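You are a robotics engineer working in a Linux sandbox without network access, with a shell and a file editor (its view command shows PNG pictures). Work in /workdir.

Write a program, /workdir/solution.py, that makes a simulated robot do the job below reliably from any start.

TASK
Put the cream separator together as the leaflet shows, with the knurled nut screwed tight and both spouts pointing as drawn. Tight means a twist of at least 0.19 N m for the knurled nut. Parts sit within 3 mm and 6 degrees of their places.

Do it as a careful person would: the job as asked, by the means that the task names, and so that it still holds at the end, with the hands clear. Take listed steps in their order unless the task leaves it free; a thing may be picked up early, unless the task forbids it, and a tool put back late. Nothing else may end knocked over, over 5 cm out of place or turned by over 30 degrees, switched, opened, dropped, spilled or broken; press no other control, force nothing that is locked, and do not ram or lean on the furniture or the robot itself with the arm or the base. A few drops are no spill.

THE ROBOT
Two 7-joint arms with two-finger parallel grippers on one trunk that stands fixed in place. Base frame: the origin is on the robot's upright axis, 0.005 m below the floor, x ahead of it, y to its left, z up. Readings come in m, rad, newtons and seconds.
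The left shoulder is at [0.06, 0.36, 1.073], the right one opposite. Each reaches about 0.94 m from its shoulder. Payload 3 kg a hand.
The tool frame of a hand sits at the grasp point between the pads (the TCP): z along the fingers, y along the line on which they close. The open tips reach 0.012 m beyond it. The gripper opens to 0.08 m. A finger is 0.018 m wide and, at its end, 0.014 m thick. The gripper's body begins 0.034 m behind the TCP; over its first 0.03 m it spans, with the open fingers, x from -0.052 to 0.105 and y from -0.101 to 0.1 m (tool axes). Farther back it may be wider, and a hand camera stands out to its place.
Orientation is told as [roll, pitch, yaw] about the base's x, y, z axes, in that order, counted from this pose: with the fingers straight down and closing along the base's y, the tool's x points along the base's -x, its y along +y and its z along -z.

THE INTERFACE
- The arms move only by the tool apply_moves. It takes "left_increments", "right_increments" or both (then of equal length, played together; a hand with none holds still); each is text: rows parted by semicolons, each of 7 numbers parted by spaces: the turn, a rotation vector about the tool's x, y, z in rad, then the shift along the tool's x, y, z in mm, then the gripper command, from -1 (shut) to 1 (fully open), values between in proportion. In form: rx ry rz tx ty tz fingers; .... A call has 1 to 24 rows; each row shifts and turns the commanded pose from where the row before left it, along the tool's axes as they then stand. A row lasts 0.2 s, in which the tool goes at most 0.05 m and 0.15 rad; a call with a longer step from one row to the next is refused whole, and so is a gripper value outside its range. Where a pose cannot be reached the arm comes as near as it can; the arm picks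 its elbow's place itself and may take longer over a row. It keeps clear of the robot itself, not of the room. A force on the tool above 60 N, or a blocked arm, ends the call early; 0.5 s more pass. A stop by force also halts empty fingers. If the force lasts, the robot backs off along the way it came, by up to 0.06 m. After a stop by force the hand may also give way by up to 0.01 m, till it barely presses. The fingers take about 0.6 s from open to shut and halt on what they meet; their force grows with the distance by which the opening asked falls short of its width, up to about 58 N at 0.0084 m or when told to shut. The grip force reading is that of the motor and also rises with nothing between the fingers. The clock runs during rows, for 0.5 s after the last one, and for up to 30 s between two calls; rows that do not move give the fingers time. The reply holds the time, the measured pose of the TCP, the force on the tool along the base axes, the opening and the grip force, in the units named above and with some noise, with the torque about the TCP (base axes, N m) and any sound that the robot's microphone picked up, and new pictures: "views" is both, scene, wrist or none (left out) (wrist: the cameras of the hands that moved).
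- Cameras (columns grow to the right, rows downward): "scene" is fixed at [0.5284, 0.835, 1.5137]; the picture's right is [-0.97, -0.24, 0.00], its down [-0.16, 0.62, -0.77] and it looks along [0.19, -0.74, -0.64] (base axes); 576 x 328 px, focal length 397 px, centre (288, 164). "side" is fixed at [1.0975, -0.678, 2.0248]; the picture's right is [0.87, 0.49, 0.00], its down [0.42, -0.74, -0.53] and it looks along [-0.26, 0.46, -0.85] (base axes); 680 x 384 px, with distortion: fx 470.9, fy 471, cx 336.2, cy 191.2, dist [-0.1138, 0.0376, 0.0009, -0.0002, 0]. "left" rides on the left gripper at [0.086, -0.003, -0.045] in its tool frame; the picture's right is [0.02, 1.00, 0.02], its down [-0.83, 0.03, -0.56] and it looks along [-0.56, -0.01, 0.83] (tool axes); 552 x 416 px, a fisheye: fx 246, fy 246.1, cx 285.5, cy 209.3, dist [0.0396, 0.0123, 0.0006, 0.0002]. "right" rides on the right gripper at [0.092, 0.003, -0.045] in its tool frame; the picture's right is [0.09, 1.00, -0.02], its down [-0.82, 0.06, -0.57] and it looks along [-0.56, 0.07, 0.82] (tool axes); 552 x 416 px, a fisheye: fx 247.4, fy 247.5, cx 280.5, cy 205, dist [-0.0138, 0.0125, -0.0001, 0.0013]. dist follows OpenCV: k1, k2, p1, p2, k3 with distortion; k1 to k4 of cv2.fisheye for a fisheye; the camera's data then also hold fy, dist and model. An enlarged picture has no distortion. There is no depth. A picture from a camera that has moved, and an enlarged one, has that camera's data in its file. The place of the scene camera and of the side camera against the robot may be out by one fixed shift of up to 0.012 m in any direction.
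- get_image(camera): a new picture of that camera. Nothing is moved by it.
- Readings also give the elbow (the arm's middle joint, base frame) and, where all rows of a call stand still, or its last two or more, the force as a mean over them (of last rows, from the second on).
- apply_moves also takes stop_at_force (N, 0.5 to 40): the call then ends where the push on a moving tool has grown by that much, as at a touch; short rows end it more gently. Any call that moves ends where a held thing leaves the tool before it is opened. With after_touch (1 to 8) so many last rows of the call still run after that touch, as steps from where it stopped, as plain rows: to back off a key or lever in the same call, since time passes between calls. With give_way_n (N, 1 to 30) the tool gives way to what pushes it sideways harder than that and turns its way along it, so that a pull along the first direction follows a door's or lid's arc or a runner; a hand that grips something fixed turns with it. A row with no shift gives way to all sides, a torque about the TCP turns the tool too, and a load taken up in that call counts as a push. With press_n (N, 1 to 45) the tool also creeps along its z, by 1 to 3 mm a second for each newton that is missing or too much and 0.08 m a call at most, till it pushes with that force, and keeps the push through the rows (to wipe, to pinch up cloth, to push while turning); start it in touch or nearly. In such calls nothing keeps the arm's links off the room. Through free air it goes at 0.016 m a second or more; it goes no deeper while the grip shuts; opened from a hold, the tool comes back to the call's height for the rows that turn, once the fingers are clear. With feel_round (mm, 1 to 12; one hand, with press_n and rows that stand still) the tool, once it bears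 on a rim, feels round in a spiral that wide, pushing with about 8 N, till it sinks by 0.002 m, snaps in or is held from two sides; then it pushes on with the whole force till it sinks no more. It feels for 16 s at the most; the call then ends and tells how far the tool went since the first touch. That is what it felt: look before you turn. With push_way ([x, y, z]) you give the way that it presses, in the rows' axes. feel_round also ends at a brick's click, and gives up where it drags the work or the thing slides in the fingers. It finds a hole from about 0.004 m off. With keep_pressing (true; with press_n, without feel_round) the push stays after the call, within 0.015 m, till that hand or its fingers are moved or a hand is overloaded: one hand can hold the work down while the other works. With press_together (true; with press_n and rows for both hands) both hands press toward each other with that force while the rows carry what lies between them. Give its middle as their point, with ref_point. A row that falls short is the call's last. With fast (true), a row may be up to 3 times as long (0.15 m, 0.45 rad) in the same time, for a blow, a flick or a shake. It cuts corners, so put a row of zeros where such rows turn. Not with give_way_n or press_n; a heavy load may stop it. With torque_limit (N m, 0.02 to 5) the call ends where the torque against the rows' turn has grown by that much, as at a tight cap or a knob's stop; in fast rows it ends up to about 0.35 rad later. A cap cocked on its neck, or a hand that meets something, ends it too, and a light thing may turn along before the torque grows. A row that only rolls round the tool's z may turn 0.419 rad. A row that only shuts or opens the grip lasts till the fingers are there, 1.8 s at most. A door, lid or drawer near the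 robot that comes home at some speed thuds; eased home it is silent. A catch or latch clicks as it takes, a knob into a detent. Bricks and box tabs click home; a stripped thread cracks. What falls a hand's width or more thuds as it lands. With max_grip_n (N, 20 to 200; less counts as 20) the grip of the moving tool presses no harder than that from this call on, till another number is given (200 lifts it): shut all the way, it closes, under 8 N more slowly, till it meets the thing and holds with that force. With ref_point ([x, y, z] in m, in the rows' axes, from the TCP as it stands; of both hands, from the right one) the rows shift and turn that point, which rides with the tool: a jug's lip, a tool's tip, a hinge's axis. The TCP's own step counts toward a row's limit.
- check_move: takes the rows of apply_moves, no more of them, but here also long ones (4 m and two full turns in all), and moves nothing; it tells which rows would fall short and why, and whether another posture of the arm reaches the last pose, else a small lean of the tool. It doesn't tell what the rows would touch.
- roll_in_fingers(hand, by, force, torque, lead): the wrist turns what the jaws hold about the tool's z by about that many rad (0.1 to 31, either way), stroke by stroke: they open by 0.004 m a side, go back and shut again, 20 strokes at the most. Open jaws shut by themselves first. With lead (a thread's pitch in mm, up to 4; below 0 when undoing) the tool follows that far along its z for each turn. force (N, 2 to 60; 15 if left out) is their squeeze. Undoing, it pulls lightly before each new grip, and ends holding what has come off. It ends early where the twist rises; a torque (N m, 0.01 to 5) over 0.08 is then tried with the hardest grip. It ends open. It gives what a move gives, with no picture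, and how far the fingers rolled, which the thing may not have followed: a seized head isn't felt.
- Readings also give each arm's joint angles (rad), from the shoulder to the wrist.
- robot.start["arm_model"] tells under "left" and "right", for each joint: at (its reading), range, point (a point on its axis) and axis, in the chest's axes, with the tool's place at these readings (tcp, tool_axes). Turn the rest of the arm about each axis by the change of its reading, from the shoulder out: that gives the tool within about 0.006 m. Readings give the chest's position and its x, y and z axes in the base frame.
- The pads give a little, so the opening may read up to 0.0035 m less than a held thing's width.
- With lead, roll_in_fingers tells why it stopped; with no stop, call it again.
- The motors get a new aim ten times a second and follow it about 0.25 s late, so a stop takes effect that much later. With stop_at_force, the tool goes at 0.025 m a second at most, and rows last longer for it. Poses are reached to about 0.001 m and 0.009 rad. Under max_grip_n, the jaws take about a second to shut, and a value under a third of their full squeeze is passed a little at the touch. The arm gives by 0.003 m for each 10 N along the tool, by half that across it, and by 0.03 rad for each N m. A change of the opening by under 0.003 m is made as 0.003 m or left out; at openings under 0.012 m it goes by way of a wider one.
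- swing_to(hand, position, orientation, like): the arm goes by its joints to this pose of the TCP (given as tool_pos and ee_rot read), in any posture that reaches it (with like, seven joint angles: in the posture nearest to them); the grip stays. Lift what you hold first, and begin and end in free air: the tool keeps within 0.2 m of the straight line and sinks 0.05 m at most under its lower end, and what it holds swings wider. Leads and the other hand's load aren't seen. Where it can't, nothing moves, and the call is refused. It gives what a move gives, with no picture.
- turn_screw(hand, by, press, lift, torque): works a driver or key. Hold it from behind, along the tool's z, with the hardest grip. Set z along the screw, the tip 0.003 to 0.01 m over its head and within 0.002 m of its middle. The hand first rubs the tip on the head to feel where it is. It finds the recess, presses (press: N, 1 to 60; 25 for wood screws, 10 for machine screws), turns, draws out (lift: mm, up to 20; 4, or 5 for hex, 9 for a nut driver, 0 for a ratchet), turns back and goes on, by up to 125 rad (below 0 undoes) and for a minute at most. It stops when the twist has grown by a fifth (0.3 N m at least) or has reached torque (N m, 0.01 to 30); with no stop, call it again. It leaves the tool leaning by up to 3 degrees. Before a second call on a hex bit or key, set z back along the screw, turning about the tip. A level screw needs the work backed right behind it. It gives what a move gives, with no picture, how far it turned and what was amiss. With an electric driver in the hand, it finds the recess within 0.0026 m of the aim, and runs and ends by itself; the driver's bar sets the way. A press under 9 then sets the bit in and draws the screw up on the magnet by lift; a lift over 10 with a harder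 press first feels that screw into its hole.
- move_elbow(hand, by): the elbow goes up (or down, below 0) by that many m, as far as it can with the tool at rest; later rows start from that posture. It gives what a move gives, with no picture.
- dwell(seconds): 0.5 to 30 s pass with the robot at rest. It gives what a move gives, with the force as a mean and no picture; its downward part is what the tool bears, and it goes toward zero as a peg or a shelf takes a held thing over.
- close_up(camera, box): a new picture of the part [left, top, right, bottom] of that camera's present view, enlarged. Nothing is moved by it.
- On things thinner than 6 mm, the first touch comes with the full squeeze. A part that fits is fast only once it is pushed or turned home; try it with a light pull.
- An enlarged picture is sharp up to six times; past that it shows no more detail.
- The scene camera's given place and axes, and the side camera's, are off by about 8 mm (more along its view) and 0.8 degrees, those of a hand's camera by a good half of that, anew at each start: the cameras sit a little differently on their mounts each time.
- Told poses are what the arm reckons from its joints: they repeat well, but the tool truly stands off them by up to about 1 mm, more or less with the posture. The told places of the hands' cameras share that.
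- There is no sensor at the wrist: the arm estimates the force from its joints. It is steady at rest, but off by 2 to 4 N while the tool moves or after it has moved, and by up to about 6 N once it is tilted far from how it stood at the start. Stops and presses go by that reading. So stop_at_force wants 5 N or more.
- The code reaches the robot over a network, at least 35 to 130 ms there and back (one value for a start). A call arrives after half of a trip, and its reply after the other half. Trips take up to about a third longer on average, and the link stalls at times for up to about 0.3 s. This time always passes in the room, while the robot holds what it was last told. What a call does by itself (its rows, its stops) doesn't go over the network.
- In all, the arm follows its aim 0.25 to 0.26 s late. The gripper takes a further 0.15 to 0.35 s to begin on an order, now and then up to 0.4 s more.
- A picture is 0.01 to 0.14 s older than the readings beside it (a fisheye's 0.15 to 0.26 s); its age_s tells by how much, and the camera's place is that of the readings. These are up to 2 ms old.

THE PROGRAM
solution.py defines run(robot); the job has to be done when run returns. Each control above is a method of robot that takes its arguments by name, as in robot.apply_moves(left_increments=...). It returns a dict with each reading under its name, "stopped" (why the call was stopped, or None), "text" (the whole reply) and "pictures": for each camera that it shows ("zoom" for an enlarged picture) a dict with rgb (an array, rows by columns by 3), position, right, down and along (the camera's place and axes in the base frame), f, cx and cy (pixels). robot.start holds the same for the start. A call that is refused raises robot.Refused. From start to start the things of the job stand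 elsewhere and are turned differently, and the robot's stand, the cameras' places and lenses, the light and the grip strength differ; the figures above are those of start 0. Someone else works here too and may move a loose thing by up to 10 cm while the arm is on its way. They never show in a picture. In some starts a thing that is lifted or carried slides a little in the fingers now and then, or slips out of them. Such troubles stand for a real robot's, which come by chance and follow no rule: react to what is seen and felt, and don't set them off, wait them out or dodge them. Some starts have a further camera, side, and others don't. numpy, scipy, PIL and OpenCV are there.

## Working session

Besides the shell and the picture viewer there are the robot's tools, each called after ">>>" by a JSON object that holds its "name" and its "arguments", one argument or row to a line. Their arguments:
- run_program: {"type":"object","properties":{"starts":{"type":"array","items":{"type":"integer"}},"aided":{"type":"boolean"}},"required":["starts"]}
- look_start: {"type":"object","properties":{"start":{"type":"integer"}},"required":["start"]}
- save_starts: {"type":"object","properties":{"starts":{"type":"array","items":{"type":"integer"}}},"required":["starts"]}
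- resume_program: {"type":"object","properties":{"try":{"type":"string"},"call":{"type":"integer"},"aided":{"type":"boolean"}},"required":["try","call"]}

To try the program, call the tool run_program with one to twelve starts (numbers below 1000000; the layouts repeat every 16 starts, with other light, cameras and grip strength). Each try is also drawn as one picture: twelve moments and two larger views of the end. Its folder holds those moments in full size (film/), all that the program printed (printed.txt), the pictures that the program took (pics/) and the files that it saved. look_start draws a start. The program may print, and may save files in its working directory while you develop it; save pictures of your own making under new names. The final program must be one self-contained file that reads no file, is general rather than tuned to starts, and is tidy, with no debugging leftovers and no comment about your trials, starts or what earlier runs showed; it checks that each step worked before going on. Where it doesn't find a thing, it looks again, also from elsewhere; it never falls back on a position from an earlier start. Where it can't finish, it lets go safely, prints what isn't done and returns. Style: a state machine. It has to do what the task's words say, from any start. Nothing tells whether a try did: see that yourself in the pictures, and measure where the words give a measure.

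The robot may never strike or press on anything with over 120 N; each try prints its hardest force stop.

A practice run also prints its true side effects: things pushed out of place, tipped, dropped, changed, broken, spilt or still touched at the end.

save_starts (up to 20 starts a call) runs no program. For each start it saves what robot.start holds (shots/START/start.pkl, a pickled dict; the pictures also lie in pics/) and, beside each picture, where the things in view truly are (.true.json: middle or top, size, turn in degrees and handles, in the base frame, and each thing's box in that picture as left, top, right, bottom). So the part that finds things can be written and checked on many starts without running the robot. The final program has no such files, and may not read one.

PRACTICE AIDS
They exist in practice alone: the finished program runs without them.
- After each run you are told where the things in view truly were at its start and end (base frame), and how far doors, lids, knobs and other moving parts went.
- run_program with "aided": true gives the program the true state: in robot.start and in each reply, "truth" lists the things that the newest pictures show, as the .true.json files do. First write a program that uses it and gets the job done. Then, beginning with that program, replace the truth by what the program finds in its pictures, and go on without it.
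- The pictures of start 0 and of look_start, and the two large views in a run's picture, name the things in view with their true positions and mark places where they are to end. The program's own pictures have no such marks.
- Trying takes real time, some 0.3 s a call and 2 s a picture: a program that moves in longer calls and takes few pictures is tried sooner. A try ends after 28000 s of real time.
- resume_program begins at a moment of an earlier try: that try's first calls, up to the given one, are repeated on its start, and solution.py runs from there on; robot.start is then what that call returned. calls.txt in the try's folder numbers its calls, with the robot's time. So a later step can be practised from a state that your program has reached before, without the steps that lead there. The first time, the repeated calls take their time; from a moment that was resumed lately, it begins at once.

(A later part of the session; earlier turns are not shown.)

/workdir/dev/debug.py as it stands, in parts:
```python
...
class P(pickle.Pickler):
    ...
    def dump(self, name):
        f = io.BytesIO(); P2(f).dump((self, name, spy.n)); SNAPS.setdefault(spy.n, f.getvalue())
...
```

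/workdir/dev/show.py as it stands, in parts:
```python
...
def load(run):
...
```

```bash
cd /workdir/dev && sed -n 275,983p src/50_job.py
```

```text
        """A picture of the table round a spot, always from the same place."""
        self.use(hand)
        spot = np.array([x, y, self.table + 0.03])
        return self.view_of(spot, 0.48, 0.21, -hand.bearing(spot), 1.04 - 1.15 * x)

    def survey(self):
        """Looks the table over and notes where each loose part stands."""
        wanted, found = [step.shape for step in self.todo], []
        for hand in sorted(self.hands, key=lambda hand: hand is not self.hand):
            for x, y in np.multiply(SURVEY_SPOTS, (1, hand.outward)) - (0, 0.02):
                view = self.overview(hand, x, y)
                self.first_seen.setdefault((hand, x, y), deepcopy(view))
                for shape in dict.fromkeys(wanted):
                    guess = Body(shape, shift(x, y, self.table + LEVELS.get(shape, 0) * self.size), self.size)
                    found += candidates(view, upright(guess), 0.22, 8 if shape in LEVELS else 2, self.built)
        known, self.loose = self.loose, []

        def doubt(body):
            return -body.match - any(old.shape is body.shape and apart(old.pose, body.pose) < 0.005 for old in known)

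        for body in sorted(found, key=doubt):
            if body.shape in wanted and body.match > SEEN and stands_free(body, self.loose):
                with suppress(OutOfSight):
                    seen = body if body.match > SURE else self.confirm([body])
                    if seen.match > FOUND:
                        wanted.remove(seen.shape)
                        self.loose.append(seen)
        return self.map_board if self.rails is None else self.choose

    def map_board(self):
        """Tells from the parts on the drying board where it is, with its pegs and rails."""
        discs = [place_of(body.pose) for body in self.loose if body.shape is DISC]
        if len(discs) < 2:
            raise Setback("the drying board wasn't found")
        self.rails = np.median([np.arctan2(b[1] - a[1], b[0] - a[0])
                                for a, b in product(discs, discs) if b[1] > a[1]])
        self.table_top = Delaunay([body.middle[:2] for body in self.built + self.loose])
        for body in self.loose:
            for x, y, radius, top in SUPPORTS.get(body.shape, ()):
                place = apply(standing(body.middle, self.rails), np.array([x, y, 0]) * self.size)
                self.fixtures.append([*place[:2], radius * self.size, self.table + top * self.size])
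        return self.choose

    def confirm(self, guesses):
        """Looks at a doubtful find from two sides. Gives it as it lies; a match of 0 rules it out."""
        body = guesses[0]
        self.use(self.nearest_hand(body.middle))
        views = [self.view_of(body.middle, 0.2 + body.extent, body.extent + 0.03, yaw + 0.1 * self.setbacks)
                 for yaw in (0.6, -1.0)]
        others = self.neighbours(body)
        seen = locate(views, guesses, others)
        if tilt_of(seen.pose) < 0.1:
            stands = refine(views, seen.straightened(), UPRIGHT, others)
            seen = stands if stands.match > seen.match - 0.05 else seen
        rests = -0.006 < seen.bottom - self.table < 0.1 and stands_free(seen, others)
        return seen if rests and has_its_colour(views[0], seen) else seen.at(seen.pose)

    def look_for(self):
        """Looks for the part that is due: round its last place first, then all over the table."""
        shape, last = self.step.shape, self.built[0]
        if self.part and self.part.shape is shape:
            last = self.part
            self.loose = [body for body in self.loose if body is not last]
            if apart(last.pose, self.built[0].pose) < 0.1 and self.seen_on_seat():
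                return self.check
        finds = []
        for guesses in self.leads(Body(shape, shift(*last.middle[:2], self.table), self.size)):
            with suppress(OutOfSight):
                finds.append(self.confirm(guesses))
            if best_of(finds, FOUND):
                break
        seen = best_of(finds, DOUBTFUL if shape is RING or self.setbacks > 2 else FOUND)
        if seen is None:
            raise Setback(f"the {shape.name} wasn't found")
        self.part = seen
        self.loose.append(seen)
        return self.choose

    def leads(self, lost):
        """Guesses at a lost part, place by place: standing nearby, fallen over, standing anywhere."""
        yield from self.standing_round(lost)
        spots = sorted(self.first_seen, key=lambda spot: apart(shift(*spot[1:]), lost.pose))
        tried = []
        for hand, x, y in spots:
            places = new_things(self.overview(hand, x, y), self.first_seen[hand, x, y],
                                lost.centred((x, y, self.table + 0.02)), self.built + self.loose)
            for place in sorted(places, key=lambda place: np.linalg.norm(place - lost.middle)):
                if all(np.linalg.norm(place - other) > 0.015 for other in tried):
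                    tried.append(place)
                    yield tumbled(lost.centred(place))
        for _, x, y in spots:
            yield from self.standing_round(lost.at(shift(x, y, self.table)))

    def standing_round(self, body):
        self.use(self.nearest_hand(body.middle))
        view = self.view_of(body.middle, 0.42, 0.19, 0.5 * np.sin(2 * self.setbacks - 2), 0.25)
        guesses = [guess for level in ALL_LEVELS * self.size
                   for guess in upright(body.at(shift(z=level) @ body.pose))]
        found = candidates(view, guesses, 0.2, 12, self.built + self.loose)
        return [[find] + [guess for guess in tumbled(find) if 0.1 < tilt_of(guess.pose) < 0.4]
                for find in sorted(found, key=lambda find: -find.match)[:2] if find.match > 0.55]

    def seen_on_seat(self):
        self.goal = standing(place_of(self.hand.base.pose), heading_of(self.part.pose))
        seated = self.part.at(self.goal @ shift(z=self.step.seat * self.size))
        below = self.built[-1]      # a disc that is already on must not be taken for the lost one
        seen = self.inspect(seated, below.middle[2] + 0.0022 if below.shape is seated.shape else 0.0)
        return seen and seen.match > (SEEN if seen.shape is RING else FOUND)

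    # ----- Taking a part -----

    def grips(self, hand, part, hold, yaws):
        """Ways to take a part by a hold, each with a cost. The yaws turn about the part's axis."""
        shape = part.shape
        opening = min(WIDE_OPEN, hold.width * part.size + (0.012 if shape is RING else 0.016))
        fingers = shift(z=TIP) @ FINGERS_DOWN
        if tilt_of(part.pose) < 0.2 and not hold.radius:    # the jaws will set it straight
            part = part.straightened()

        def grip(taken, carried):
            return Grip(hand, hold, part.pose @ taken, inverse(carried), opening)

        for yaw in (0, np.pi) if shape is PLUG and not hold.angle else yaws:
            centre = standing(UP * hold.z * part.size, yaw) @ turn(y=-hold.angle)
            if not hold.radius:
                for lean in steps(shape.lean, 0.075):
                    height = TIP * np.cos(lean) + 0.008 * abs(np.sin(lean)) - 0.006 * np.sin(hold.angle)
                    tool = centre @ shift(z=height) @ turn(y=lean) @ FINGERS_DOWN
                    yield 3 * abs(lean), grip(tool, tool)
                continue
            for side in (-1, 1):
                wall = centre @ shift(y=side * hold.radius * part.size)
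                if shape is RING:
                    for cost, stance in self.ring_stances(part, yaw, side):
                        yield cost, grip(wall @ stance @ fingers, wall @ turn(x=-side * RING_LEAN) @ fingers)
                elif not shape.period or abs(wrapped(yaw + side * np.pi / 2)) > 0.55:
                    for lean in np.arange(0, 0.31, 0.05):
                        yield 12 * lean, grip(wall @ turn(x=-side * lean) @ fingers, wall @ fingers)

    def ring_stances(self, ring, yaw, side):
        """How the fingertips get round the ring and miss its rails, each way with a cost.

        Beside the rails they lean, and the outer one comes first, as it scoops the ring up.
        """
        across = abs(np.cos(heading_of(ring.pose) + yaw - self.rails))
        if across < 0.05 or not self.on_rails(ring):
            return [(0, shift())]
        return [(12 * (0.35 - lean), turn(x=-side * lean) @ shift(y=-side * 0.002))
                for lean in (0.35, 0.3, 0.25, 0.2) if across > 0.95]

    def on_rails(self, part):
        return part.shape is RING and abs(part.bottom - self.table - LEVELS[RING] * self.size) < 0.005

    def plan_seating(self, grip):
        """What it costs to put the gripped part on, and the heading at which that is best done."""
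        hand, step = grip.hand, self.step
        drawn = self.heading + self.drawn.get(step.shape, 0.0)
        options = []
        for off in np.radians(np.arange(-180, 180, 15)):
            axis = standing(place_of(hand.base.pose), drawn + off)
            tools = [axis @ shift(z=height * self.size) @ inverse(grip.held)
                     for height in (step.seat - 3, step.clear + 30)]
            cost = max(hand.strain(tool) for tool in tools)
            cost += 0.1 * abs(hand.twist(tools[0]) - hand.twist(grip.tool))
            if step.shape.period and abs(wrapped(off, step.shape.period)) > 0.01:
                cost += 3 + abs(wrapped(off, step.shape.period))
            options.append((cost, drawn + off))
        return min(options)

    def plan_grip(self, part, obstacles):
        """The best grip that has room, or None."""
        obstacles = obstacles[gaps(part.middle[None], obstacles)[0][0] < 0.35]
        tilt = tilt_of(part.pose)
        yaws = ALL_ROUND + self.rails - heading_of(part.pose)
        if tilt > 0.2:                                      # the jaws are to close along a level line
            yaws = np.arctan2(part.pose[2, 1], part.pose[2, 0]) + ALL_ROUND[abs(np.sin(ALL_ROUND)) < 0.2 / tilt]
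        options = [(cost + max(hand.strain(grip.tool), hand.strain(shift(z=0.12) @ grip.tool))
                    + 0.2 * (hand is not self.hand) + 3 * (hold.angle > 0), grip)
                   for hand, hold in product(self.hands, part.shape.holds) if abs(hold.angle - tilt) < 1.2
                   for cost, grip in self.grips(hand, part, hold, yaws) if grip.tool[2, 2] < -0.7]
        best, least = None, np.inf
        for cost, grip in sorted(options, key=lambda option: option[0]):
            if cost >= least:
                break
            room = grip.hand.room(grip.tool, grip.opening, obstacles)
            if room < 0.003 - 0.001 * min(self.setbacks, 6):
                continue
            cost += 0.02 / min(room, 0.012) - 0.02 / 0.012
            cost += self.drawbacks(part, grip) if cost < least else 0
            if cost < least:
                best, least = grip, cost
        return best

    def drawbacks(self, part, grip):
        """The costs of a grip that has failed before, meets neighbours or can't reach the seat."""
        others = [body for body in self.built + self.loose
                  if body is not part and 0.01 < apart(body.pose, part.pose) < 0.2]
        eyes = [place_of(grip.over(part, gap) @ grip.hand.mount) for gap in LOOKING_HEIGHTS]
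        failures = sum(np.linalg.norm(turn_of(inverse(tool) @ grip.tool)) < 0.5 for tool in self.failed_grips)
        touches = not clear_of(apply(grip.tool, grip.hand.hull(grip.opening)), others, MM)
        cost = 2 * failures + 4 * touches + 2 * sum(part.share_hidden(eye, others) for eye in eyes)
        return cost + (min(self.plan_seating(grip)[0], 8) if grip.hold is self.step.shape.hold else 0)

    def choose(self):
        """Picks the next part and its grip, or a part that has to be moved aside first."""
        parts = [body for body in self.loose if body.shape is self.step.shape]
        if not parts:
            return self.look_for
        parts.sort(key=lambda body: apart(body.pose, self.built[0].pose))
        for part in chain(self.hemmed_in(), parts, self.in_the_way(parts[0])):
            self.part, self.grip = part, self.plan_grip(part, self.obstacles(part))
            if self.grip:
                return self.approach
        self.part = parts[0]
        return self.draw_near

    def others_near(self, body):
        return [other for other in self.loose
                if other.shape is not self.step.shape and apart(other.pose, body.pose) < 0.17 + other.radius]

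    def in_the_way(self, part):
        """Neighbours without which there would be room to take the part, or to pull it nearer."""
        for plan in (self.plan_grip, self.plan_pull):
            if not plan(part, self.obstacles(part)):
                yield from (body for body in self.others_near(part) if plan(part, self.obstacles(part, body)))

    def hemmed_in(self):
        """Loose parts that the next wide part on the separator would leave no room to take."""
        shape, base = self.step.shape, self.built[0]
        seat = standing(apply(base.drawing, UP * self.step.seat), self.heading + self.drawn.get(shape, 0.0))
        seated = Body(shape, seat, self.size)
        obstacles = np.vstack([self.obstacles(*self.loose), columns(seated)]) + (0, 0, 0.003, 0)
        return (body for body in self.others_near(base) if shape.radius > BOWL.radius
                and not (clear_of(body.points, [seated]) and self.plan_grip(body, obstacles)))

    def plan_pull(self, part, obstacles):
        """A way to pull a part toward a shoulder, as the hand, its first pose and the shift."""
        tilt, obstacles = tilt_of(part.pose), obstacles[1:]
        radius, top = np.multiply(part.shape.rim if tilt < 1 else part.shape.profile[0], part.size)
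        if radius < 29 * part.size or np.sin(tilt) > 0.1:   # it would tip over or roll
            return None
        for length, lean, off, hand in product((0.07, 0.04, 0.02), (0.75, 0.6, 0.45),
                                               sorted(steps(0.9, 0.15), key=abs), self.hands):
            frame = standing(place_of(part.pose), hand.bearing(part.middle) + off)
            edge = frame @ shift(0.007 - radius, 0, top - 0.005) @ turn(y=-lean)
            tool, pull = edge @ tool_pose((0.009, 0, TIP), np.pi), shift(*-length * frame[:3, 0])
            if hand.strain(tool) < np.inf and 0.004 < min(
                    hand.room(tool, 0.0, obstacles), hand.room(pull @ tool, 0.0, obstacles),
                    clearance(apply(pull, part.points), obstacles)):
                return hand, tool, pull
        return None

    def draw_near(self):
        """Hooks the shut fingertips behind the rim of a part that can't be gripped, and pulls."""
        part, plan = self.part, self.plan_pull(self.part, self.obstacles(self.part))
        if plan is None:
            raise Setback(f"the {part.shape.name} can't be reached")
        hand, tool, pull = plan
        self.use(hand)
        hand.jaw = 0.0
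        self.travel(shift(z=0.02) @ tool)
        hand.settle(shift(z=0.008) @ tool, within=MM)
< truncated lines 263-424 >
...o.extent + 0.012, 0.075))
        seen = refine([view], search(view, [onto], 0.002, others), ON_ITS_LEVEL, others)
        if seen.match > (0.5 if by_wall else DOUBTFUL) and apart(seen.pose, self.goal) < 0.004:
            self.goal[:2, 3] += self.step.follow * (seen.pose[:2, 3] - self.goal[:2, 3])
        if tilt_of(self.part.pose) > 0.35 or hand.strain(self.tool_at(self.step.seat)) == np.inf:
            return self.set_down
        return self.lower

    def lowest_foot(self):
        """How far down the held part goes before the gripper's body meets the bowl's tube."""
        points = apply(inverse(self.grip.held), self.hand.hull(self.hand.opening))
        over_tube = points[np.hypot(points[:, 0], points[:, 1]) < 0.017, 2]
        return TUBE_TOP + (0.003 - over_tube.min(initial=0.06)) / self.size

    def lower(self):
        """Feels the part down onto its seat."""
        shape, hand, step = self.part.shape, self.hand, self.step
        end = {DISC: max(self.lowest_foot(), step.seat + 7), NUT: THREAD_START,
               PLUG: PLUG_ENTERED}.get(shape, step.seat)
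        hand.settle(self.tool_at(step.clear + 3), place_of(self.grip.held))
        for force in (6, 12, 12):
            depth = self.foot_height() - end + 2.5 * (shape not in (DISC, PLUG))
            hand.feel_to(shift(z=-depth * self.size) @ hand.aim, force)
            if not self.holding:
                break
            if self.foot_height() < end + (6 if shape in (TOP_DISC, FLOAT) and force > 6 else 2.5):
                return self.press_home if shape is PLUG else self.let_go
            if shape is BOWL:
                return self.find_flats
            if force > 6 and shape is not FLOAT:
                hand.feel_round()
        raise Setback(f"the {shape.name} didn't go down onto its seat")

    def find_flats(self):
        """The spindle is a hexagon: turns the bowl bit by bit till it slides on."""
        hand = self.hand
        way = -1 if hand.twist(hand.aim) > hand.twist_range.mean() else 1
        for _ in range(7):
            hand.feel_to(self.tool_at(self.step.seat), 14, 0.002)
            if self.foot_height() < SPINDLE_FLATS - 3:
                return self.let_go
            if not self.holding:
                break
            hand.move(self.tool_at(self.step.clear))
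            self.goal = self.goal @ turn(z=way * np.pi / 18)
            hand.settle(self.tool_at(self.step.clear), place_of(self.grip.held))
        raise Setback("the bowl bottom didn't go onto the spindle")

    def turn_plug(self):
        """Turns the plug where it sits: pulled at, it would lift the tank with it."""
        plug = self.hand.aim @ self.grip.held
        by = wrapped(self.heading + self.drawn[PLUG] - heading_of(plug), PLUG.period)
        self.hand.move(nudged(self.hand.aim, np.r_[np.zeros(5), by], place_of(plug)))
        return self.press_home

    def press_home(self):
        """Pushes the plug in, then centres the stack by it, as each joint under it has some play."""
        hand = self.hand
        hand.move(shift(z=-0.022) @ hand.aim, pace=0.012)   # briskly past the socket's edge, where it chatters
        hand.push_down(PLUG_PUSH, (self.foot_height() - self.step.seat + 7) * self.size)
        if self.foot_height() > PLUG_ENTERED:
            raise Setback("the tap plug didn't go into its socket")
        self.goal[:2, 3] = hand.base.pose[:2, 3]
        hand.coax(place_of(self.grip.held), place_of(self.goal))
        return self.let_go

    def lay_ring(self):
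        """The hand can't follow the ring into the bowl, so it lets go just over the bowl's rim."""
        hand, end = self.hand, self.tool_at(RING_RELEASE)
        outward = unit(end[:3, 2] * (-1, -1, 0))
        hand.settle(shift(*0.002 * outward) @ self.tool_at(self.step.clear), (0, 0, TIP), MM, outward)
        if not (hand.feel_to(end) or hand.feel_to(end, pace=0.002)):
            raise Setback("the hand met something on its way down with the rubber ring")
        hand.settle(end, (0, 0, TIP), side=outward)
        self.release(RING.hold.width * self.size + 0.002)
        hand.move(hand.aim @ shift(z=-0.065), pace=0.02)
        return self.check

    def let_go(self):
        hold = self.grip.hold
        self.release(hold.width * self.size + (0.004 if hold.radius else 0.012))
        self.hand.rise(0.05)
        return self.screw if self.part.shape is NUT else self.check

    def screw(self):
        """Takes the nut from straight above and turns it till the twist tells that it is tight."""
        height = (THREAD_START + NUT.hold.z) * self.size + TIP
        places = {hand: place_of(hand.base.pose) + UP * height for hand in self.hands}
        places[self.hand] = place_of(self.goal) + UP * height
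        tools = {hand: tool_pose(place, hand.bearing(place) + hand.twist_range.mean())
                 for hand, place in places.items()}
        self.use(min(self.hands, key=lambda hand: hand.strain(tools[hand]) + (hand is not self.hand)))
        hand, tool = self.hand, tools[self.hand]
        hand.jaw = NUT.hold.width * self.size + 0.012
        self.travel(shift(z=0.035) @ tool)
        hand.feel_to(tool, pace=0.005)
        hand.settle(tool)
        for _ in range(3):
            hand.read(self.robot.roll_in_fingers(hand=hand.side, by=18, force=25,
                                                 torque=NUT_TORQUE, lead=NUT_PITCH))
            self.tight = "torque asked" in (hand.reply["stopped"] or "")
            if self.tight:
                break
        hand.aim = hand.pose
        hand.rise(0.04)
        if not self.tight:
            raise Setback("the knurled nut didn't come tight")
        return self.check

    # ----- Checking and putting right -----

    def inspect(self, seated, lowest=0.0):
        """Looks at a part that should be on its seat, if need be from several sides.

        Gives the part as it really sits, or None where it isn't seen there.
        """
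        frame, views, starts = shift(*seated.middle), [], []
        lowest = max(lowest, seated.middle[2] - 0.006)
        first = np.clip(self.hand.twist(self.hand.aim), -1.5, 1.5)
        for yaw in (first, first - np.copysign(1.4, first), first - np.copysign(0.7, first)):
            views.append(self.view_of(seated.middle, 0.16 + 1.2 * seated.extent,
                                      seated.extent + 0.012, yaw))
            guess = best_heading(views, seated, 0.3) if seated.shape.period > np.pi else seated
            guesses = [guess]
            if seated.shape is RING:
                guesses.append(search(views[-1], perched(seated), 0.003, self.built))
            fits = starts = starts + [hunt(views[-1], body, NEAR_ITS_SEAT, frame, self.built) for body in guesses]
            if len(views) > 1:
                fits = [refine(views, body, NEAR_ITS_SEAT, self.built, (6, 4, 2.5, 2), frame)
                        for body in starts + [guess]]
            seen = best_of([body for body in fits if body.middle[2] > lowest
                            and has_its_colour(views[-1], body)], 0.25)
            seen = seen and on_level(views[-1], seen, max(seen.pose[2, 3], seated.pose[2, 3]))
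            if seen and self.sits_right(seen, seated, 0.0018):
                break
        return seen

    def sits_right(self, seen, seated, within=0.0026):
        shape = seen.shape
        twist = heading_of(seen.pose) - self.heading - self.drawn.get(shape, 0.0)
        offset = seen.middle - seated.middle
        offset[2] -= np.clip(offset[2], 0, self.step.slack * self.size)
        return (seen.match > SEEN and np.linalg.norm(offset) < within
                and tilt_of(seen.pose) < 0.06 + 0.005 * self.setbacks
                and (not shape.period or abs(wrapped(twist, shape.period)) < MOST_TWIST))

    def check(self):
        part = self.part
        part.pose = self.goal @ shift(z=self.step.seat * self.size)
        seen = self.inspect(part)
        if seen and self.sits_right(seen, part) and (self.tight or part.shape is not NUT):
            self.built.append(seen if part.shape is DISC else part)
            self.todo.pop(0)
            self.part, self.failed_grips = None, []
            if not self.todo:
                return self.review
            self.setbacks = 0
            return self.choose
        if seen is None:
            raise Setback(f"the {part.shape.name} isn't seen on its seat")
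        part.pose = seen.pose
        if part.shape is RING:
            return self.again(self.tuck_ring)
        if part.shape is NUT and part.pose[2, 3] < self.goal[2, 3] + (THREAD_START + 2) * self.size:
            return self.again(self.screw)
        self.loose.append(part)
        return self.again(self.choose)

    def tuck_ring(self):
        """With the side of the shut fingers, pushes in the ring where it lies on the bowl's rim."""
        rim = apply(self.part.drawing, circle(RING.radius, 0)[:, :3]) - place_of(self.goal)
        spot = rim[(np.hypot(rim[:, 0], rim[:, 1]) + rim[:, 2]).argmax()]
        frame = standing(place_of(self.goal), np.arctan2(spot[1], spot[0]))
        height = OVER_BOWL_RIM * self.size + TIP + 0.0007 * (self.setbacks % 2 == 0)
        tools = [[frame @ turn(z=off) @ shift(radius + 0.009, 0, height) @ FINGERS_DOWN
                  for radius in (np.hypot(*spot[:2]) + 0.005, 28.5 * self.size)] for off in (0, 0.4, -0.4)]
        hand, (start, end) = min(product(self.hands, tools), key=lambda way: way[0].strain(way[1][0]) > 0.8)
        self.use(hand)
        hand.jaw = 0.0
        self.travel(shift(z=0.08) @ start)
        hand.feel_to(start, pace=0.005)
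        hand.settle(start)
        hand.feel_to(end, pace=0.001)
        hand.move(start, shift(z=0.08) @ start, pace=0.015)
        return self.check

    def review(self):
        """With all parts on, looks whether the next spout still points as drawn."""
        if not self.to_review:
            return self.finish
        spout = self.built_part(self.to_review[0])
        drawn, channel = self.heading + self.drawn[spout.shape], apply(spout.drawing, (80, 0, 20))
        self.use(self.nearest_hand(channel))
        yaw = wrapped(drawn + np.pi - self.hand.bearing(channel)) + 0.4 * np.sin(2 * self.setbacks)
        view = self.view_of(channel, 0.26, 0.1, yaw)
        spout.pose[:2, 3] = self.hand.base.pose[:2, 3]
        others = [body for body in self.built if body is not spout]
        seen = best_heading([view], spout, np.pi / 2)
        seen = refine([view], search(view, spun(seen, steps(0.04, 0.01)), 0.003, others), ON_ITS_LEVEL, others)
        if seen.match < DOUBTFUL:
            raise Setback(f"the {spout.shape.name} isn't seen on its seat")
        spout.pose = seen.pose
        if abs(wrapped(heading_of(spout.pose) - drawn)) > MOST_TWIST:
            return self.again(self.turn_spout)
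        self.to_review.pop(0)
        return self.review

    def turn_spout(self):
        """Takes a spout's channel loosely between the fingers and leads it round."""
        spout = self.built_part(self.to_review[0])
        by = wrapped(self.heading + self.drawn[spout.shape] - heading_of(spout.pose))
        (_, _, floor), (end, half, _) = np.multiply(spout.shape.boxes[0], self.size)
        astride = shift(end - 0.012, 0, floor) @ turn(y=0.6) @ tool_pose(UP * TIP, np.pi)
        arc = [spout.pose @ turn(z=angle) @ astride for angle in np.linspace(0, by, 8)]
        self.use(min(self.hands, key=lambda hand: max(map(hand.strain, arc)) + (hand is not self.hand)))
        hand = self.hand
        hand.jaw = 2 * half + 0.014
        self.travel(shift(z=0.03) @ arc[0])
        if hand.feel_to(arc[0]):
            hand.set_jaw(2 * half + 0.003)
            hand.move(*arc[1:], pace=0.004, stop_at_force=10)
            hand.set_jaw(2 * half + 0.014)
        hand.rise(0.03)
        self.part, self.todo = self.built.pop(), STEPS[-1:]         # the plug may have turned with it
        return self.check

    def set_down(self):
        """Stands the held part on a free spot of the table, in reach of both arms if there is one."""
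        part, grip, hand = self.part, self.grip, self.hand
        finished = [*self.built[0].pose[:2, 3], 133 * self.size, self.table + 0.27]
        obstacles = np.vstack([self.obstacles()[1:], finished])
        spots = grid(np.arange(0.5, 0.9, 0.02), steps(0.5, 0.02), (self.table,))
        spots = spots[self.table_top.find_simplex(spots[:, :2]) >= 0]
        room = gaps(spots, obstacles)[0].min(1) - part.radius
        distance = np.max([np.linalg.norm(spots - hand.shoulder, axis=1) for hand in self.hands], 0)
        ranking = np.argsort(distance - 3 * np.minimum(room, 0.06))
        points = np.vstack([hand.hull(grip.opening), apply(grip.held, part.hull)])
        now = heading_of(hand.pose @ grip.held)
        for spot, off in product(spots[ranking[room[ranking] > 0.015]], sorted(steps(3, 0.5), key=abs)):
            tool = standing(spot, now + off) @ inverse(grip.held)
            if hand.strain(tool) < 0.5 and clearance(apply(tool, points), obstacles) > 0.01:
                self.travel(shift(z=0.025) @ tool)
                hand.feel_to(shift(z=-0.003) @ tool)
                self.release(grip.opening)
                hand.rise(0.05)
                part.pose = standing(spot, now + off)
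                self.loose.append(part)
                return self.again(self.choose)
        raise Setback(f"there is no free spot for the {part.shape.name}")

    def recover(self):
        """After a setback: gets the hand clear and decides where to take the job up again."""
        hand = self.hand
        if self.grip and self.grip.shut and not self.holding:
            self.part.pose, self.grip.shut = self.grip.hand.pose @ self.grip.held, False
        if self.grip and not self.holding:
            hand.set_jaw(max(hand.jaw, self.grip.opening))
        hand.rise(np.clip(self.table + 0.33 - hand.pose[2, 3], 0.0, 0.08))
        if self.holding:
            return self.carry if self.setbacks % 3 or self.grip.hold.angle else self.set_down
        if self.hands[0].base is None:
            return self.find_base
        if not self.drawn:
            return self.read_leaflet
        if self.hands[1].base is None:
            return self.measure_base
        if not self.todo:
            return self.review
        due = self.part and self.part.shape is self.step.shape
        return self.look_for if due and self.setbacks % 3 else self.survey

    def finish(self):
        for shape in [step.shape for step in self.todo] or self.to_review:
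            print(f"Not done: the {shape.name} wasn't seen to sit as drawn.")
        if self.holding and not self.grip.hold.angle:
            with suppress(Setback):
                self.set_down()
        if self.holding:
            self.hand.feel_to(shift(z=self.table - self.hand.aim[2, 3]) @ self.hand.aim)
            self.release(self.grip.opening)
        self.use(self.hand)
        self.travel(self.hand.rest)


def run(robot):
    Assembly(robot).run()
```

```bash
cd /workdir/dev && cat snap.py; cat build.py | head -80; ls /workdir /workdir/runs | tail -40
```

```text
"""from snap import * ; job,state=snap(run,call)"""
import io,types
from show import *
np.set_printoptions(suppress=True,precision=1,linewidth=200)
class FakeRobot:
    class Refused(Exception): pass
def snap(run,n):
    S=pickle.load(open(f'/workdir/runs/{run}/snaps.pkl','rb')); import show
    class U(pickle.Unpickler):
        def persistent_load(s,k): return ALL.get(k[1],NUT) if k[0]=='shape' else STEPS[k[1]] if k[0]=='step' else FakeRobot if k[0]=='spy' else np.zeros(k[1],np.uint8) if k[0]=='arr' else getattr(show,k[1])
    job,name,_=U(io.BytesIO(S[n])).load(); return job,name
def desc(b): return '%s %s h%.0f t%.0f m%.2f' % (b.shape.name, b.middle * 1e3, np.degrees(heading_of(b.pose)), np.degrees(tilt_of(b.pose)), b.match)
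"""build.py [final] [stop=EXPR] [resume=RUNDIR:CALL] [exp=FILE] [verbose]"""
import sys,glob,pickle,base64
A=dict((a.split('=',1)+[1])[:2] for a in sys.argv[1:])
s=''.join(open(f).read() for f in sorted(glob.glob('/workdir/dev/src/*.py')))
if 'final' not in A:
    res=None
    if 'resume' in A:
        d,n=A['resume'].split(':'); res=base64.b64encode(pickle.load(open(f'/workdir/runs/{d}/snaps.pkl','rb'))[int(n)]).decode()
    s+=f"\nSTOP={A.get('stop')!r}\nSKIP={A.get('skip')!r}\nRESUME={res!r}\nVERBOSE={'verbose' in A}\n"+open('/workdir/dev/debug.py').read()
    if 'exp' in A: s+=open(A['exp']).read()
compile(s,'solution.py','exec'); open('/workdir/solution.py','w').write(s)
079_start72
079_start76
079_start80
079_start83
080_start61
081_start61
082_start61
083_start61
084_start61
085_start61
086_start84
086_start85
086_start86
086_start87
086_start88
086_start89
086_start90
086_start91
087_start90
088_start90
089_start90
090_start90
091_start90
092_start90
093_start92
093_start93
093_start94
093_start95
093_start96
093_start97
093_start98
093_start99
094_start100
094_start101
094_start102
094_start103
094_start104
094_start105
094_start106
094_start107
```

```bash
cd /workdir/dev && sed -n 535,700p src/50_job.py; cat show.py | head -60
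```

```text
        self.travel(shift(z=0.02) @ tool)
        hand.settle(shift(z=0.008) @ tool, within=MM)
        if not hand.feel_to(tool, pace=0.002):
            hand.rise(0.002)
        hand.feel_to(pull @ hand.aim, 15)
        hand.rise(0.03)
        part.pose = pull @ part.pose
        return self.again(self.look_for)

    def approach(self):
        """Goes over the part and measures its place from two heights."""
        part, grip, hand = self.part, self.grip, self.grip.hand
        self.use(hand)
        hand.jaw = grip.opening
        levels = hand.base.pose[2, 3] + ALL_LEVELS * self.size
        others = self.neighbours(part)
        seen, views = part, []
        for go, height in zip((self.travel, hand.move), LOOKING_HEIGHTS):
            go(grip.over(part, height))
            if part.share_hidden(place_of(hand.pose @ hand.mount), others) > 0.6:
                continue
            span = 0.006 if views else 0.02
            views.append(hand.look(seen.middle, 0.8 * part.extent + span + 0.005))
            seen = search(views[-1], spun(seen, steps(0.1 * bool(part.shape.period), 0.05)), span, others)
            seen = refine(views[-1:], seen, UPRIGHT, others)
            if seen.match < np.clip(0.5 * part.match, 0.2, SEEN):
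                self.failed_grips.append(grip.tool)
                raise Setback(f"the {part.shape.name} is no longer where it was")
        if not views:
            return self.take
        seen = refine(views, seen, UPRIGHT, others)
        level = levels[abs(levels - seen.pose[2, 3]).argmin()]
        if abs(level - seen.pose[2, 3]) < 0.003 and tilt_of(seen.pose) < 0.01:
            seen = refine(views, on_level(views[-1], seen, level), ON_ITS_LEVEL, others, (2.5, 2))
        grip.tool = seen.pose @ inverse(part.pose) @ grip.tool
        strayed = np.linalg.norm(seen.middle - part.middle) > 0.006
        part.pose = seen.pose
        return self.choose if strayed else self.take

    def take(self):
        part, grip, hand = self.part, self.grip, self.hand
        self.failed_grips.append(grip.tool)
        way_out = self.way_out()
        hand.settle(grip.over(part, 0.004), within=0.6 * MM)
        if not (hand.feel_to(grip.tool, 8, 0.005) or hand.feel_to(grip.tool, 8, 0.002)):
            short = hand.pose[2, 3] - grip.tool[2, 3]       # the tips stop on what a low part lies on
            if short > 0.0015 + max(0, -grip.hold.z * part.size) + 0.002 * (tilt_of(part.pose) > 0.01):
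                raise Setback(f"the hand met something on its way to the {part.shape.name}")
            grip.held = grip.held @ inverse(part.pose) @ shift(z=-short) @ part.pose
        if self.on_rails(part):
            self.clear_rail()
        self.shut(grip)
        self.loose.remove(part)
        if part.shape is PLUG and apart(part.pose, hand.base.pose) < 0.005:
            return self.turn_plug
        if not (all(hand.feel_to(move @ hand.aim, 15) for move in way_out) and hand.rise(0.03)):
            raise Setback(f"the {part.shape.name} didn't come up with the hand")
        return self.carry

    def clear_rail(self):
        """Feels for a rail under the fingers and stands just over it: shutting, they would drag the board."""
        hand, tool = self.hand, self.grip.tool
        hand.feel_to(shift(z=-0.0035) @ tool, 8, 0.002)
        rail = hand.pose[2, 3] - tool[2, 3]
        hand.settle(shift(z=max(rail + 0.0012, -0.0013)) @ tool, side=np.zeros(3))

    def way_out(self):
        """The shifts that bring the part out from under a spout or the tank, if it stands there."""
        part, grip = self.part, self.grip
        roofs = [body for body in self.built if body.shape in (MILK, CREAM, TANK)]
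        if part.bottom > self.table + 0.03 or clear_of(part.points, roofs):
            return []
        for length, angle in product(np.arange(0.015, 0.1, 0.015), ALL_ROUND[::2]):
            move = shift(length * np.cos(angle), length * np.sin(angle))
            if (clear_of(apply(move, part.points), self.neighbours(part), 0.005)
                    and grip.hand.room(move @ grip.tool, grip.opening, self.obstacles(part)) > 0.002):
                return [shift(z=0.004), move]
        raise Setback(f"the {part.shape.name} can't be brought out from under the separator")

    def shut(self, grip):
        hand, shape = grip.hand, self.part.shape
        if shape is RING:
            hand.set_jaw(RING_SQUEEZE, max_grip_n=FULL_GRIP)
        else:
            hand.set_jaw(0, max_grip_n=FULL_GRIP if grip.hold.radius or shape is PLUG else 40)
            if not (hand.squeezing and -0.005 < hand.opening - grip.hold.width * self.size < 0.003):
                raise Setback(f"the {shape.name} isn't between the fingers")
        grip.shut = True

    def release(self, opening):
        self.grip.shut = False
        self.hand.set_jaw(opening, max_grip_n=FULL_GRIP)

    def see_in_hand(self):
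        """Measures how the part sits in the fingers. Gives the picture that shows it."""
        part, grip, hand = self.part, self.grip, self.hand
        part.pose = hand.pose @ grip.held
        view = hand.look() if grip.hold.radius else hand.look(part.middle, part.extent + 0.012)
        seen = hunt(view, part, HELD_BY_WALL if grip.hold.radius else HELD_ACROSS, view.tool)
        if seen.match < DOUBTFUL and self.holding and not grip.hold.radius:
            seen = best_of(swung(hand.look(part.middle, part.extent + 0.04), part), 0.55) or seen
        if seen.match < DOUBTFUL or not self.holding:
            raise Setback(f"the {part.shape.name} isn't seen in the hand")
        part.pose, grip.held = seen.pose, inverse(view.tool) @ seen.pose
        return view

    def hand_over(self):
        """Holds a part that had fallen over out to the other hand, which takes it by its top."""
        part, giver, given = self.part, self.hand, self.grip
        taker = next(hand for hand in self.hands if hand is not giver)
        lean = tilt_of(FINGERS_DOWN @ given.held) / 2
        tool = turn(x=-giver.outward * lean) @ tool_pose((0, 0, 0), -giver.outward * np.pi / 2)
        meeting = np.array([0.56, 0.0, max(body.top for body in self.built) + 0.16])
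        self.travel(shift(*meeting - part.at(tool @ given.held).middle) @ tool)
        self.see_in_hand()
        fingers = KDTree(apply(giver.pose, giver.hull(given.opening, 0.004)))

        def trouble(option):
            cost, grip = option
            gap = fingers.query(apply(grip.tool, taker.hull(grip.opening)))[0].min()
            return cost + taker.strain(grip.tool) + 0.3 * abs(taker.twist(grip.tool)) + 0.02 / min(gap, 0.02)

        grip = min(self.grips(taker, part, part.shape.hold, ALL_ROUND[::2]), key=trouble)[1]
        self.hand, taker.jaw = taker, grip.opening
        self.travel(shift(*0.05 * part.pose[:3, 2]) @ grip.tool)
        before = taker.aim
        try:
            seen = hunt(taker.look(part.middle, part.extent + 0.015), part, NEAR_ITS_SEAT, shift(*part.middle))
            grip.tool = (seen if seen.match > 0.4 else part).pose @ inverse(grip.held)
            taker.feel_to(grip.tool, 12)
            self.shut(grip)
        except Setback:
            taker.set_jaw(grip.opening)
            taker.move(before)
            self.use(giver)
            raise
        self.grip = grip
        giver.set_jaw(given.opening)
        giver.move(giver.aim @ shift(z=-0.06), pace=0.02)
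        self.use(taker)
        return self.carry

    # ----- Putting it on -----

    def carry(self):
        if self.grip.hold.angle:
            return self.hand_over
        cost, heading = self.plan_seating(self.grip)
        if self.part.shape is not self.step.shape or cost == np.inf:
            return self.set_down
        self.goal = standing(place_of(self.hand.base.pose), heading)
        above = [self.tool_at(self.step.clear + extra) for extra in (25, 50, 75)]
        reached = [tool for tool in above[1:] if self.hand.strain(tool) < 0.5]
        self.travel(reached[-1] if reached and self.part.shape is TANK else above[0])
        return self.lay_ring if self.part.shape is RING else self.line_up

    def line_up(self):
        """Measures how the part sits in the fingers, and where the part is that it goes onto."""
        hand, by_wall = self.hand, self.grip.hold.radius > 0
        view = self.see_in_hand()
        onto = self.built_part(self.step.onto)
        others = [self.part] + [body for body in self.built if body is not onto]
        if not by_wall:
            view = hand.look(onto.middle, min(0.8 * onto.extent + 0.012, 0.075))
        seen = refine([view], search(view, [onto], 0.002, others), ON_ITS_LEVEL, others)
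        if seen.match > (0.5 if by_wall else DOUBTFUL) and apart(seen.pose, self.goal) < 0.004:
"""show.py RUN "call numbers" cols size [raw] : pictures of those looks with the last fit drawn"""
import sys,glob,pickle,cv2,numpy as np,json,os
from mont import mont
G={}
exec(''.join(open(f).read() for f in sorted(glob.glob('/workdir/dev/src/*.py'))).replace('@dataclass','@dataclass'),sys.modules['__main__'].__dict__ if __name__=='__main__' else globals())
ALL={s.name:s for s in list(globals().values()) if isinstance(s,Shape)}
def load(run):
    d=sorted(glob.glob(f'/workdir/runs/{run.rstrip("/")}*'))[0]; V=pickle.load(open(d+'/views.pkl','rb'))
    fs=sorted(glob.glob(d+'/pics/*.json'),key=lambda f:int(os.path.basename(f).split('_')[0])); J=[json.load(open(f)) for f in fs]; k=0
    for r in V:
        p=r['picture']
        for i in range(k,len(fs)):
            j=J[i]
            if np.allclose(j['position'],p['position'],atol=2e-5) and abs(j['f']-p['f'])<0.01 and abs(j['cx']-p['cx'])<0.01: r['file']=fs[i][:-4]+'png'; k=i+1; break
    return V
def view_of(r):
    return View(dict(r['picture'],rgb=cv2.imread(r['file'])[...,::-1].copy()),r['tool'],r['mount'],r['opening'])
def draw(v,bodies,others=()):
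    im=v.picture['rgb'][...,::-1].copy()
    for b in bodies:
        for p in v.pixels(outline(v,b,others)[0]): cv2.circle(im,tuple(int(x*16) for x in p),16,(0,255,0),-1,cv2.LINE_AA,4)
    return im[::-1,::-1].copy()
if __name__=='__main__':
    V=load(sys.argv[1]); ns=eval(sys.argv[2]); ims=[];tags=[]
    for r in V:
        if r['n'] in ns and 'file' in r:
            v=view_of(r); bs=[];ot=[]
            if r['fits'] and 'raw' not in sys.argv:
                f=r['fits'][-1]; bs=[Body(ALL[f[0]],f[1],f[2])]; ot=[Body(ALL[n],p,f[2]) for n,p in f[4]]
            ims.append(draw(v,bs,ot)); tags.append('%d %s'%(r['n'],r['state']))
    mont(ims,int(sys.argv[3]),int(sys.argv[4]),tags=tags)
```

```bash
cd /workdir/dev && cat > lf1.py <<'EOF'
from snap import *
import glob,os
out={}
for d in sorted(glob.glob('/workdir/runs/0[5-9]*')):
    run=os.path.basename(d)
    if not os.path.exists(d+'/views.pkl'): continue
    try: V=load(run)
    except Exception as e: continue
    R=[r for r in V if r['state']=='read_leaflet' and 'file' in r]
    if len(R)<2: continue
    st=int(run.split('start')[1])
    out[st]=(run,R)
pickle.dump(out,open('/tmp/lf.pkl','wb'))
for st,(run,R) in sorted(out.items()):
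    f=R[-1]['fits'][-1]
    print(st,st%16,run,len(R),'size %.3f m %.2f'%(f[2]*1e3,f[3]),(f[1][:3,3]*1e3).round(), 'first', [(round(g[2]*1e3,3),round(g[3],2)) for g in sorted(R[-2]['fits'],key=lambda g:-g[3])[:1]])
EOF
python3 lf1.py 2>&1 | sed 's/np.float..//g' | sort -k2,2n -k1,1n | head -90
```

```text
48 0 054_start48 2 size 0.291 m 0.76 [990. -50. 786.] first [((0.285), (0.72))]
64 0 059_start64 2 size 0.291 m 0.76 [990. -50. 786.] first [((0.285), (0.73))]
80 0 079_start80 2 size 0.291 m 0.79 [990. -50. 785.] first [((0.285), (0.73))]
96 0 093_start96 2 size 0.291 m 0.76 [989. -49. 785.] first [((0.285), (0.76))]
49 1 056_start49 2 size 0.315 m 0.74 [1049.  -14.  788.] first [((0.315), (0.77))]
65 1 059_start65 2 size 0.309 m 0.78 [1042.  -14.  790.] first [((0.315), (0.68))]
81 1 072_start81 2 size 0.315 m 0.75 [1049.  -14.  789.] first [((0.315), (0.72))]
97 1 093_start97 2 size 0.315 m 0.77 [1048.  -13.  789.] first [((0.315), (0.75))]
34 2 052_start34 2 size 0.321 m 0.80 [1032.   85.  785.] first [((0.315), (0.74))]
50 2 076_start50 2 size 0.321 m 0.76 [1031.   86.  785.] first [((0.315), (0.78))]
66 2 059_start66 2 size 0.321 m 0.77 [1031.   86.  786.] first [((0.315), (0.77))]
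82 2 076_start82 2 size 0.321 m 0.78 [1031.   87.  786.] first [((0.315), (0.76))]
98 2 093_start98 2 size 0.321 m 0.76 [1032.   85.  785.] first [((0.315), (0.77))]
51 3 056_start51 2 size 0.315 m 0.77 [1027. -152.  787.] first [((0.315), (0.71))]
67 3 059_start67 2 size 0.315 m 0.75 [1028. -153.  787.] first [((0.315), (0.72))]
83 3 079_start83 2 size 0.315 m 0.75 [1027. -152.  787.] first [((0.315), (0.75))]
99 3 093_start99 2 size 0.315 m 0.75 [1027. -152.  787.] first [((0.315), (0.77))]
52 4 056_start52 2 size 0.321 m 0.75 [949.  -5. 771.] first [((0.315), (0.67))]
68 4 076_start68 2 size 0.315 m 0.75 [944.  -5. 774.] first [((0.315), (0.6))]
84 4 086_start84 2 size 0.328 m 0.55 [952.  -6. 770.] first [((0.315), (0.62))]
100 4 094_start100 2 size 0.328 m 0.48 [951.  -7. 771.] first [((0.315), (0.58))]
53 5 056_start53 2 size 0.306 m 0.79 [ 895. -248.  787.] first [((0.3), (0.77))]
69 5 065_start69 2 size 0.306 m 0.80 [ 895. -247.  788.] first [((0.3), (0.74))]
85 5 086_start85 2 size 0.306 m 0.77 [ 896. -249.  788.] first [((0.3), (0.77))]
101 5 094_start101 2 size 0.306 m 0.76 [ 895. -248.  788.] first [((0.3), (0.75))]
38 6 052_start38 2 size 0.321 m 0.75 [955.  63. 792.] first [((0.315), (0.66))]
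54 6 056_start54 2 size 0.317 m 0.75 [951.  62. 794.] first [((0.33), (0.72))]
70 6 065_start70 2 size 0.321 m 0.79 [954.  63. 790.] first [((0.315), (0.68))]
86 6 086_start86 2 size 0.328 m 0.78 [960.  63. 789.] first [((0.315), (0.67))]
102 6 094_start102 2 size 0.323 m 0.76 [957.  62. 790.] first [((0.33), (0.65))]
39 7 052_start39 2 size 0.315 m 0.76 [ 996. -230.  779.] first [((0.315), (0.79))]
55 7 059_start55 2 size 0.315 m 0.76 [ 996. -234.  778.] first [((0.315), (0.78))]
71 7 079_start71 2 size 0.321 m 0.77 [1000. -233.  775.] first [((0.315), (0.78))]
87 7 086_start87 2 size 0.315 m 0.77 [ 996. -233.  779.] first [((0.315), (0.79))]
103 7 094_start103 2 size 0.321 m 0.74 [1000. -234.  775.] first [((0.315), (0.8))]
40 8 052_start40 2 size 0.306 m 0.77 [1011.   14.  782.] first [((0.3), (0.75))]
56 8 056_start56 2 size 0.306 m 0.75 [1011.   14.  781.] first [((0.3), (0.77))]
72 8 079_start72 2 size 0.306 m 0.77 [1011.   14.  780.] first [((0.3), (0.75))]
88 8 086_start88 2 size 0.306 m 0.75 [1011.   13.  781.] first [((0.3), (0.76))]
104 8 094_start104 2 size 0.306 m 0.76 [1011.   14.  781.] first [((0.3), (0.76))]
41 9 052_start41 2 size 0.359 m 0.74 [1035.  -37.  777.] first [((0.345), (0.79))]
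57 9 059_start57 2 size 0.352 m 0.76 [1031.  -39.  779.] first [((0.345), (0.78))]
73 9 065_start73 2 size 0.352 m 0.74 [1030.  -38.  779.] first [((0.345), (0.77))]
89 9 086_start89 2 size 0.352 m 0.74 [1030.  -37.  778.] first [((0.345), (0.79))]
105 9 094_start105 2 size 0.352 m 0.76 [1030.  -40.  779.] first [((0.345), (0.77))]
42 10 052_start42 2 size 0.321 m 0.73 [1035.  -84.  773.] first [((0.315), (0.78))]
58 10 059_start58 2 size 0.321 m 0.78 [1034.  -84.  773.] first [((0.315), (0.79))]
74 10 065_start74 2 size 0.321 m 0.74 [1034.  -84.  773.] first [((0.315), (0.8))]
90 10 086_start90 2 size 0.321 m 0.75 [1035.  -85.  774.] first [((0.315), (0.78))]
106 10 094_start106 2 size 0.321 m 0.76 [1034.  -84.  774.] first [((0.315), (0.78))]
43 11 055_start43 2 size 0.300 m 0.78 [1017.   48.  789.] first [((0.3), (0.74))]
59 11 059_start59 2 size 0.300 m 0.74 [1017.   48.  789.] first [((0.3), (0.77))]
75 11 065_start75 2 size 0.300 m 0.76 [1016.   48.  790.] first [((0.3), (0.78))]
91 11 086_start91 2 size 0.300 m 0.77 [1017.   47.  789.] first [((0.3), (0.78))]
107 11 094_start107 2 size 0.300 m 0.77 [1017.   47.  789.] first [((0.3), (0.77))]
44 12 054_start44 2 size 0.306 m 0.76 [ 947. -130.  791.] first [((0.3), (0.68))]
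60 12 059_start60 2 size 0.315 m 0.75 [ 954. -129.  787.] first [((0.315), (0.74))]
76 12 079_start76 2 size 0.312 m 0.80 [ 951. -129.  787.] first [((0.3), (0.66))]
92 12 093_start92 2 size 0.312 m 0.75 [ 952. -130.  788.] first [((0.3), (0.67))]
29 13 051_start29 2 size 0.337 m 0.78 [ 986. -128.  788.] first [((0.33), (0.74))]
45 13 054_start45 2 size 0.337 m 0.76 [ 985. -127.  788.] first [((0.33), (0.75))]
61 13 079_start61 2 size 0.343 m 0.73 [ 992. -129.  786.] first [((0.33), (0.72))]
77 13 076_start77 2 size 0.337 m 0.79 [ 986. -128.  787.] first [((0.33), (0.74))]
93 13 093_start93 2 size 0.337 m 0.73 [ 986. -127.  789.] first [((0.33), (0.74))]
30 14 052_start30 2 size 0.330 m 0.78 [ 941. -200.  774.] first [((0.33), (0.72))]
46 14 054_start46 2 size 0.330 m 0.79 [ 941. -199.  773.] first [((0.33), (0.72))]
62 14 059_start62 2 size 0.330 m 0.75 [ 940. -200.  773.] first [((0.33), (0.72))]
78 14 072_start78 2 size 0.330 m 0.77 [ 942. -201.  775.] first [((0.33), (0.7))]
94 14 093_start94 2 size 0.330 m 0.80 [ 940. -200.  772.] first [((0.33), (0.67))]
31 15 076_start31 2 size 0.352 m 0.76 [953.  99. 787.] first [((0.345), (0.78))]
47 15 054_start47 2 size 0.352 m 0.74 [953.  98. 787.] first [((0.345), (0.78))]
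63 15 059_start63 2 size 0.352 m 0.75 [952. 100. 787.] first [((0.345), (0.81))]
79 15 076_start79 2 size 0.352 m 0.74 [953.  98. 787.] first [((0.345), (0.78))]
95 15 093_start95 2 size 0.352 m 0.78 [953.  98. 787.] first [((0.345), (0.8))]
```

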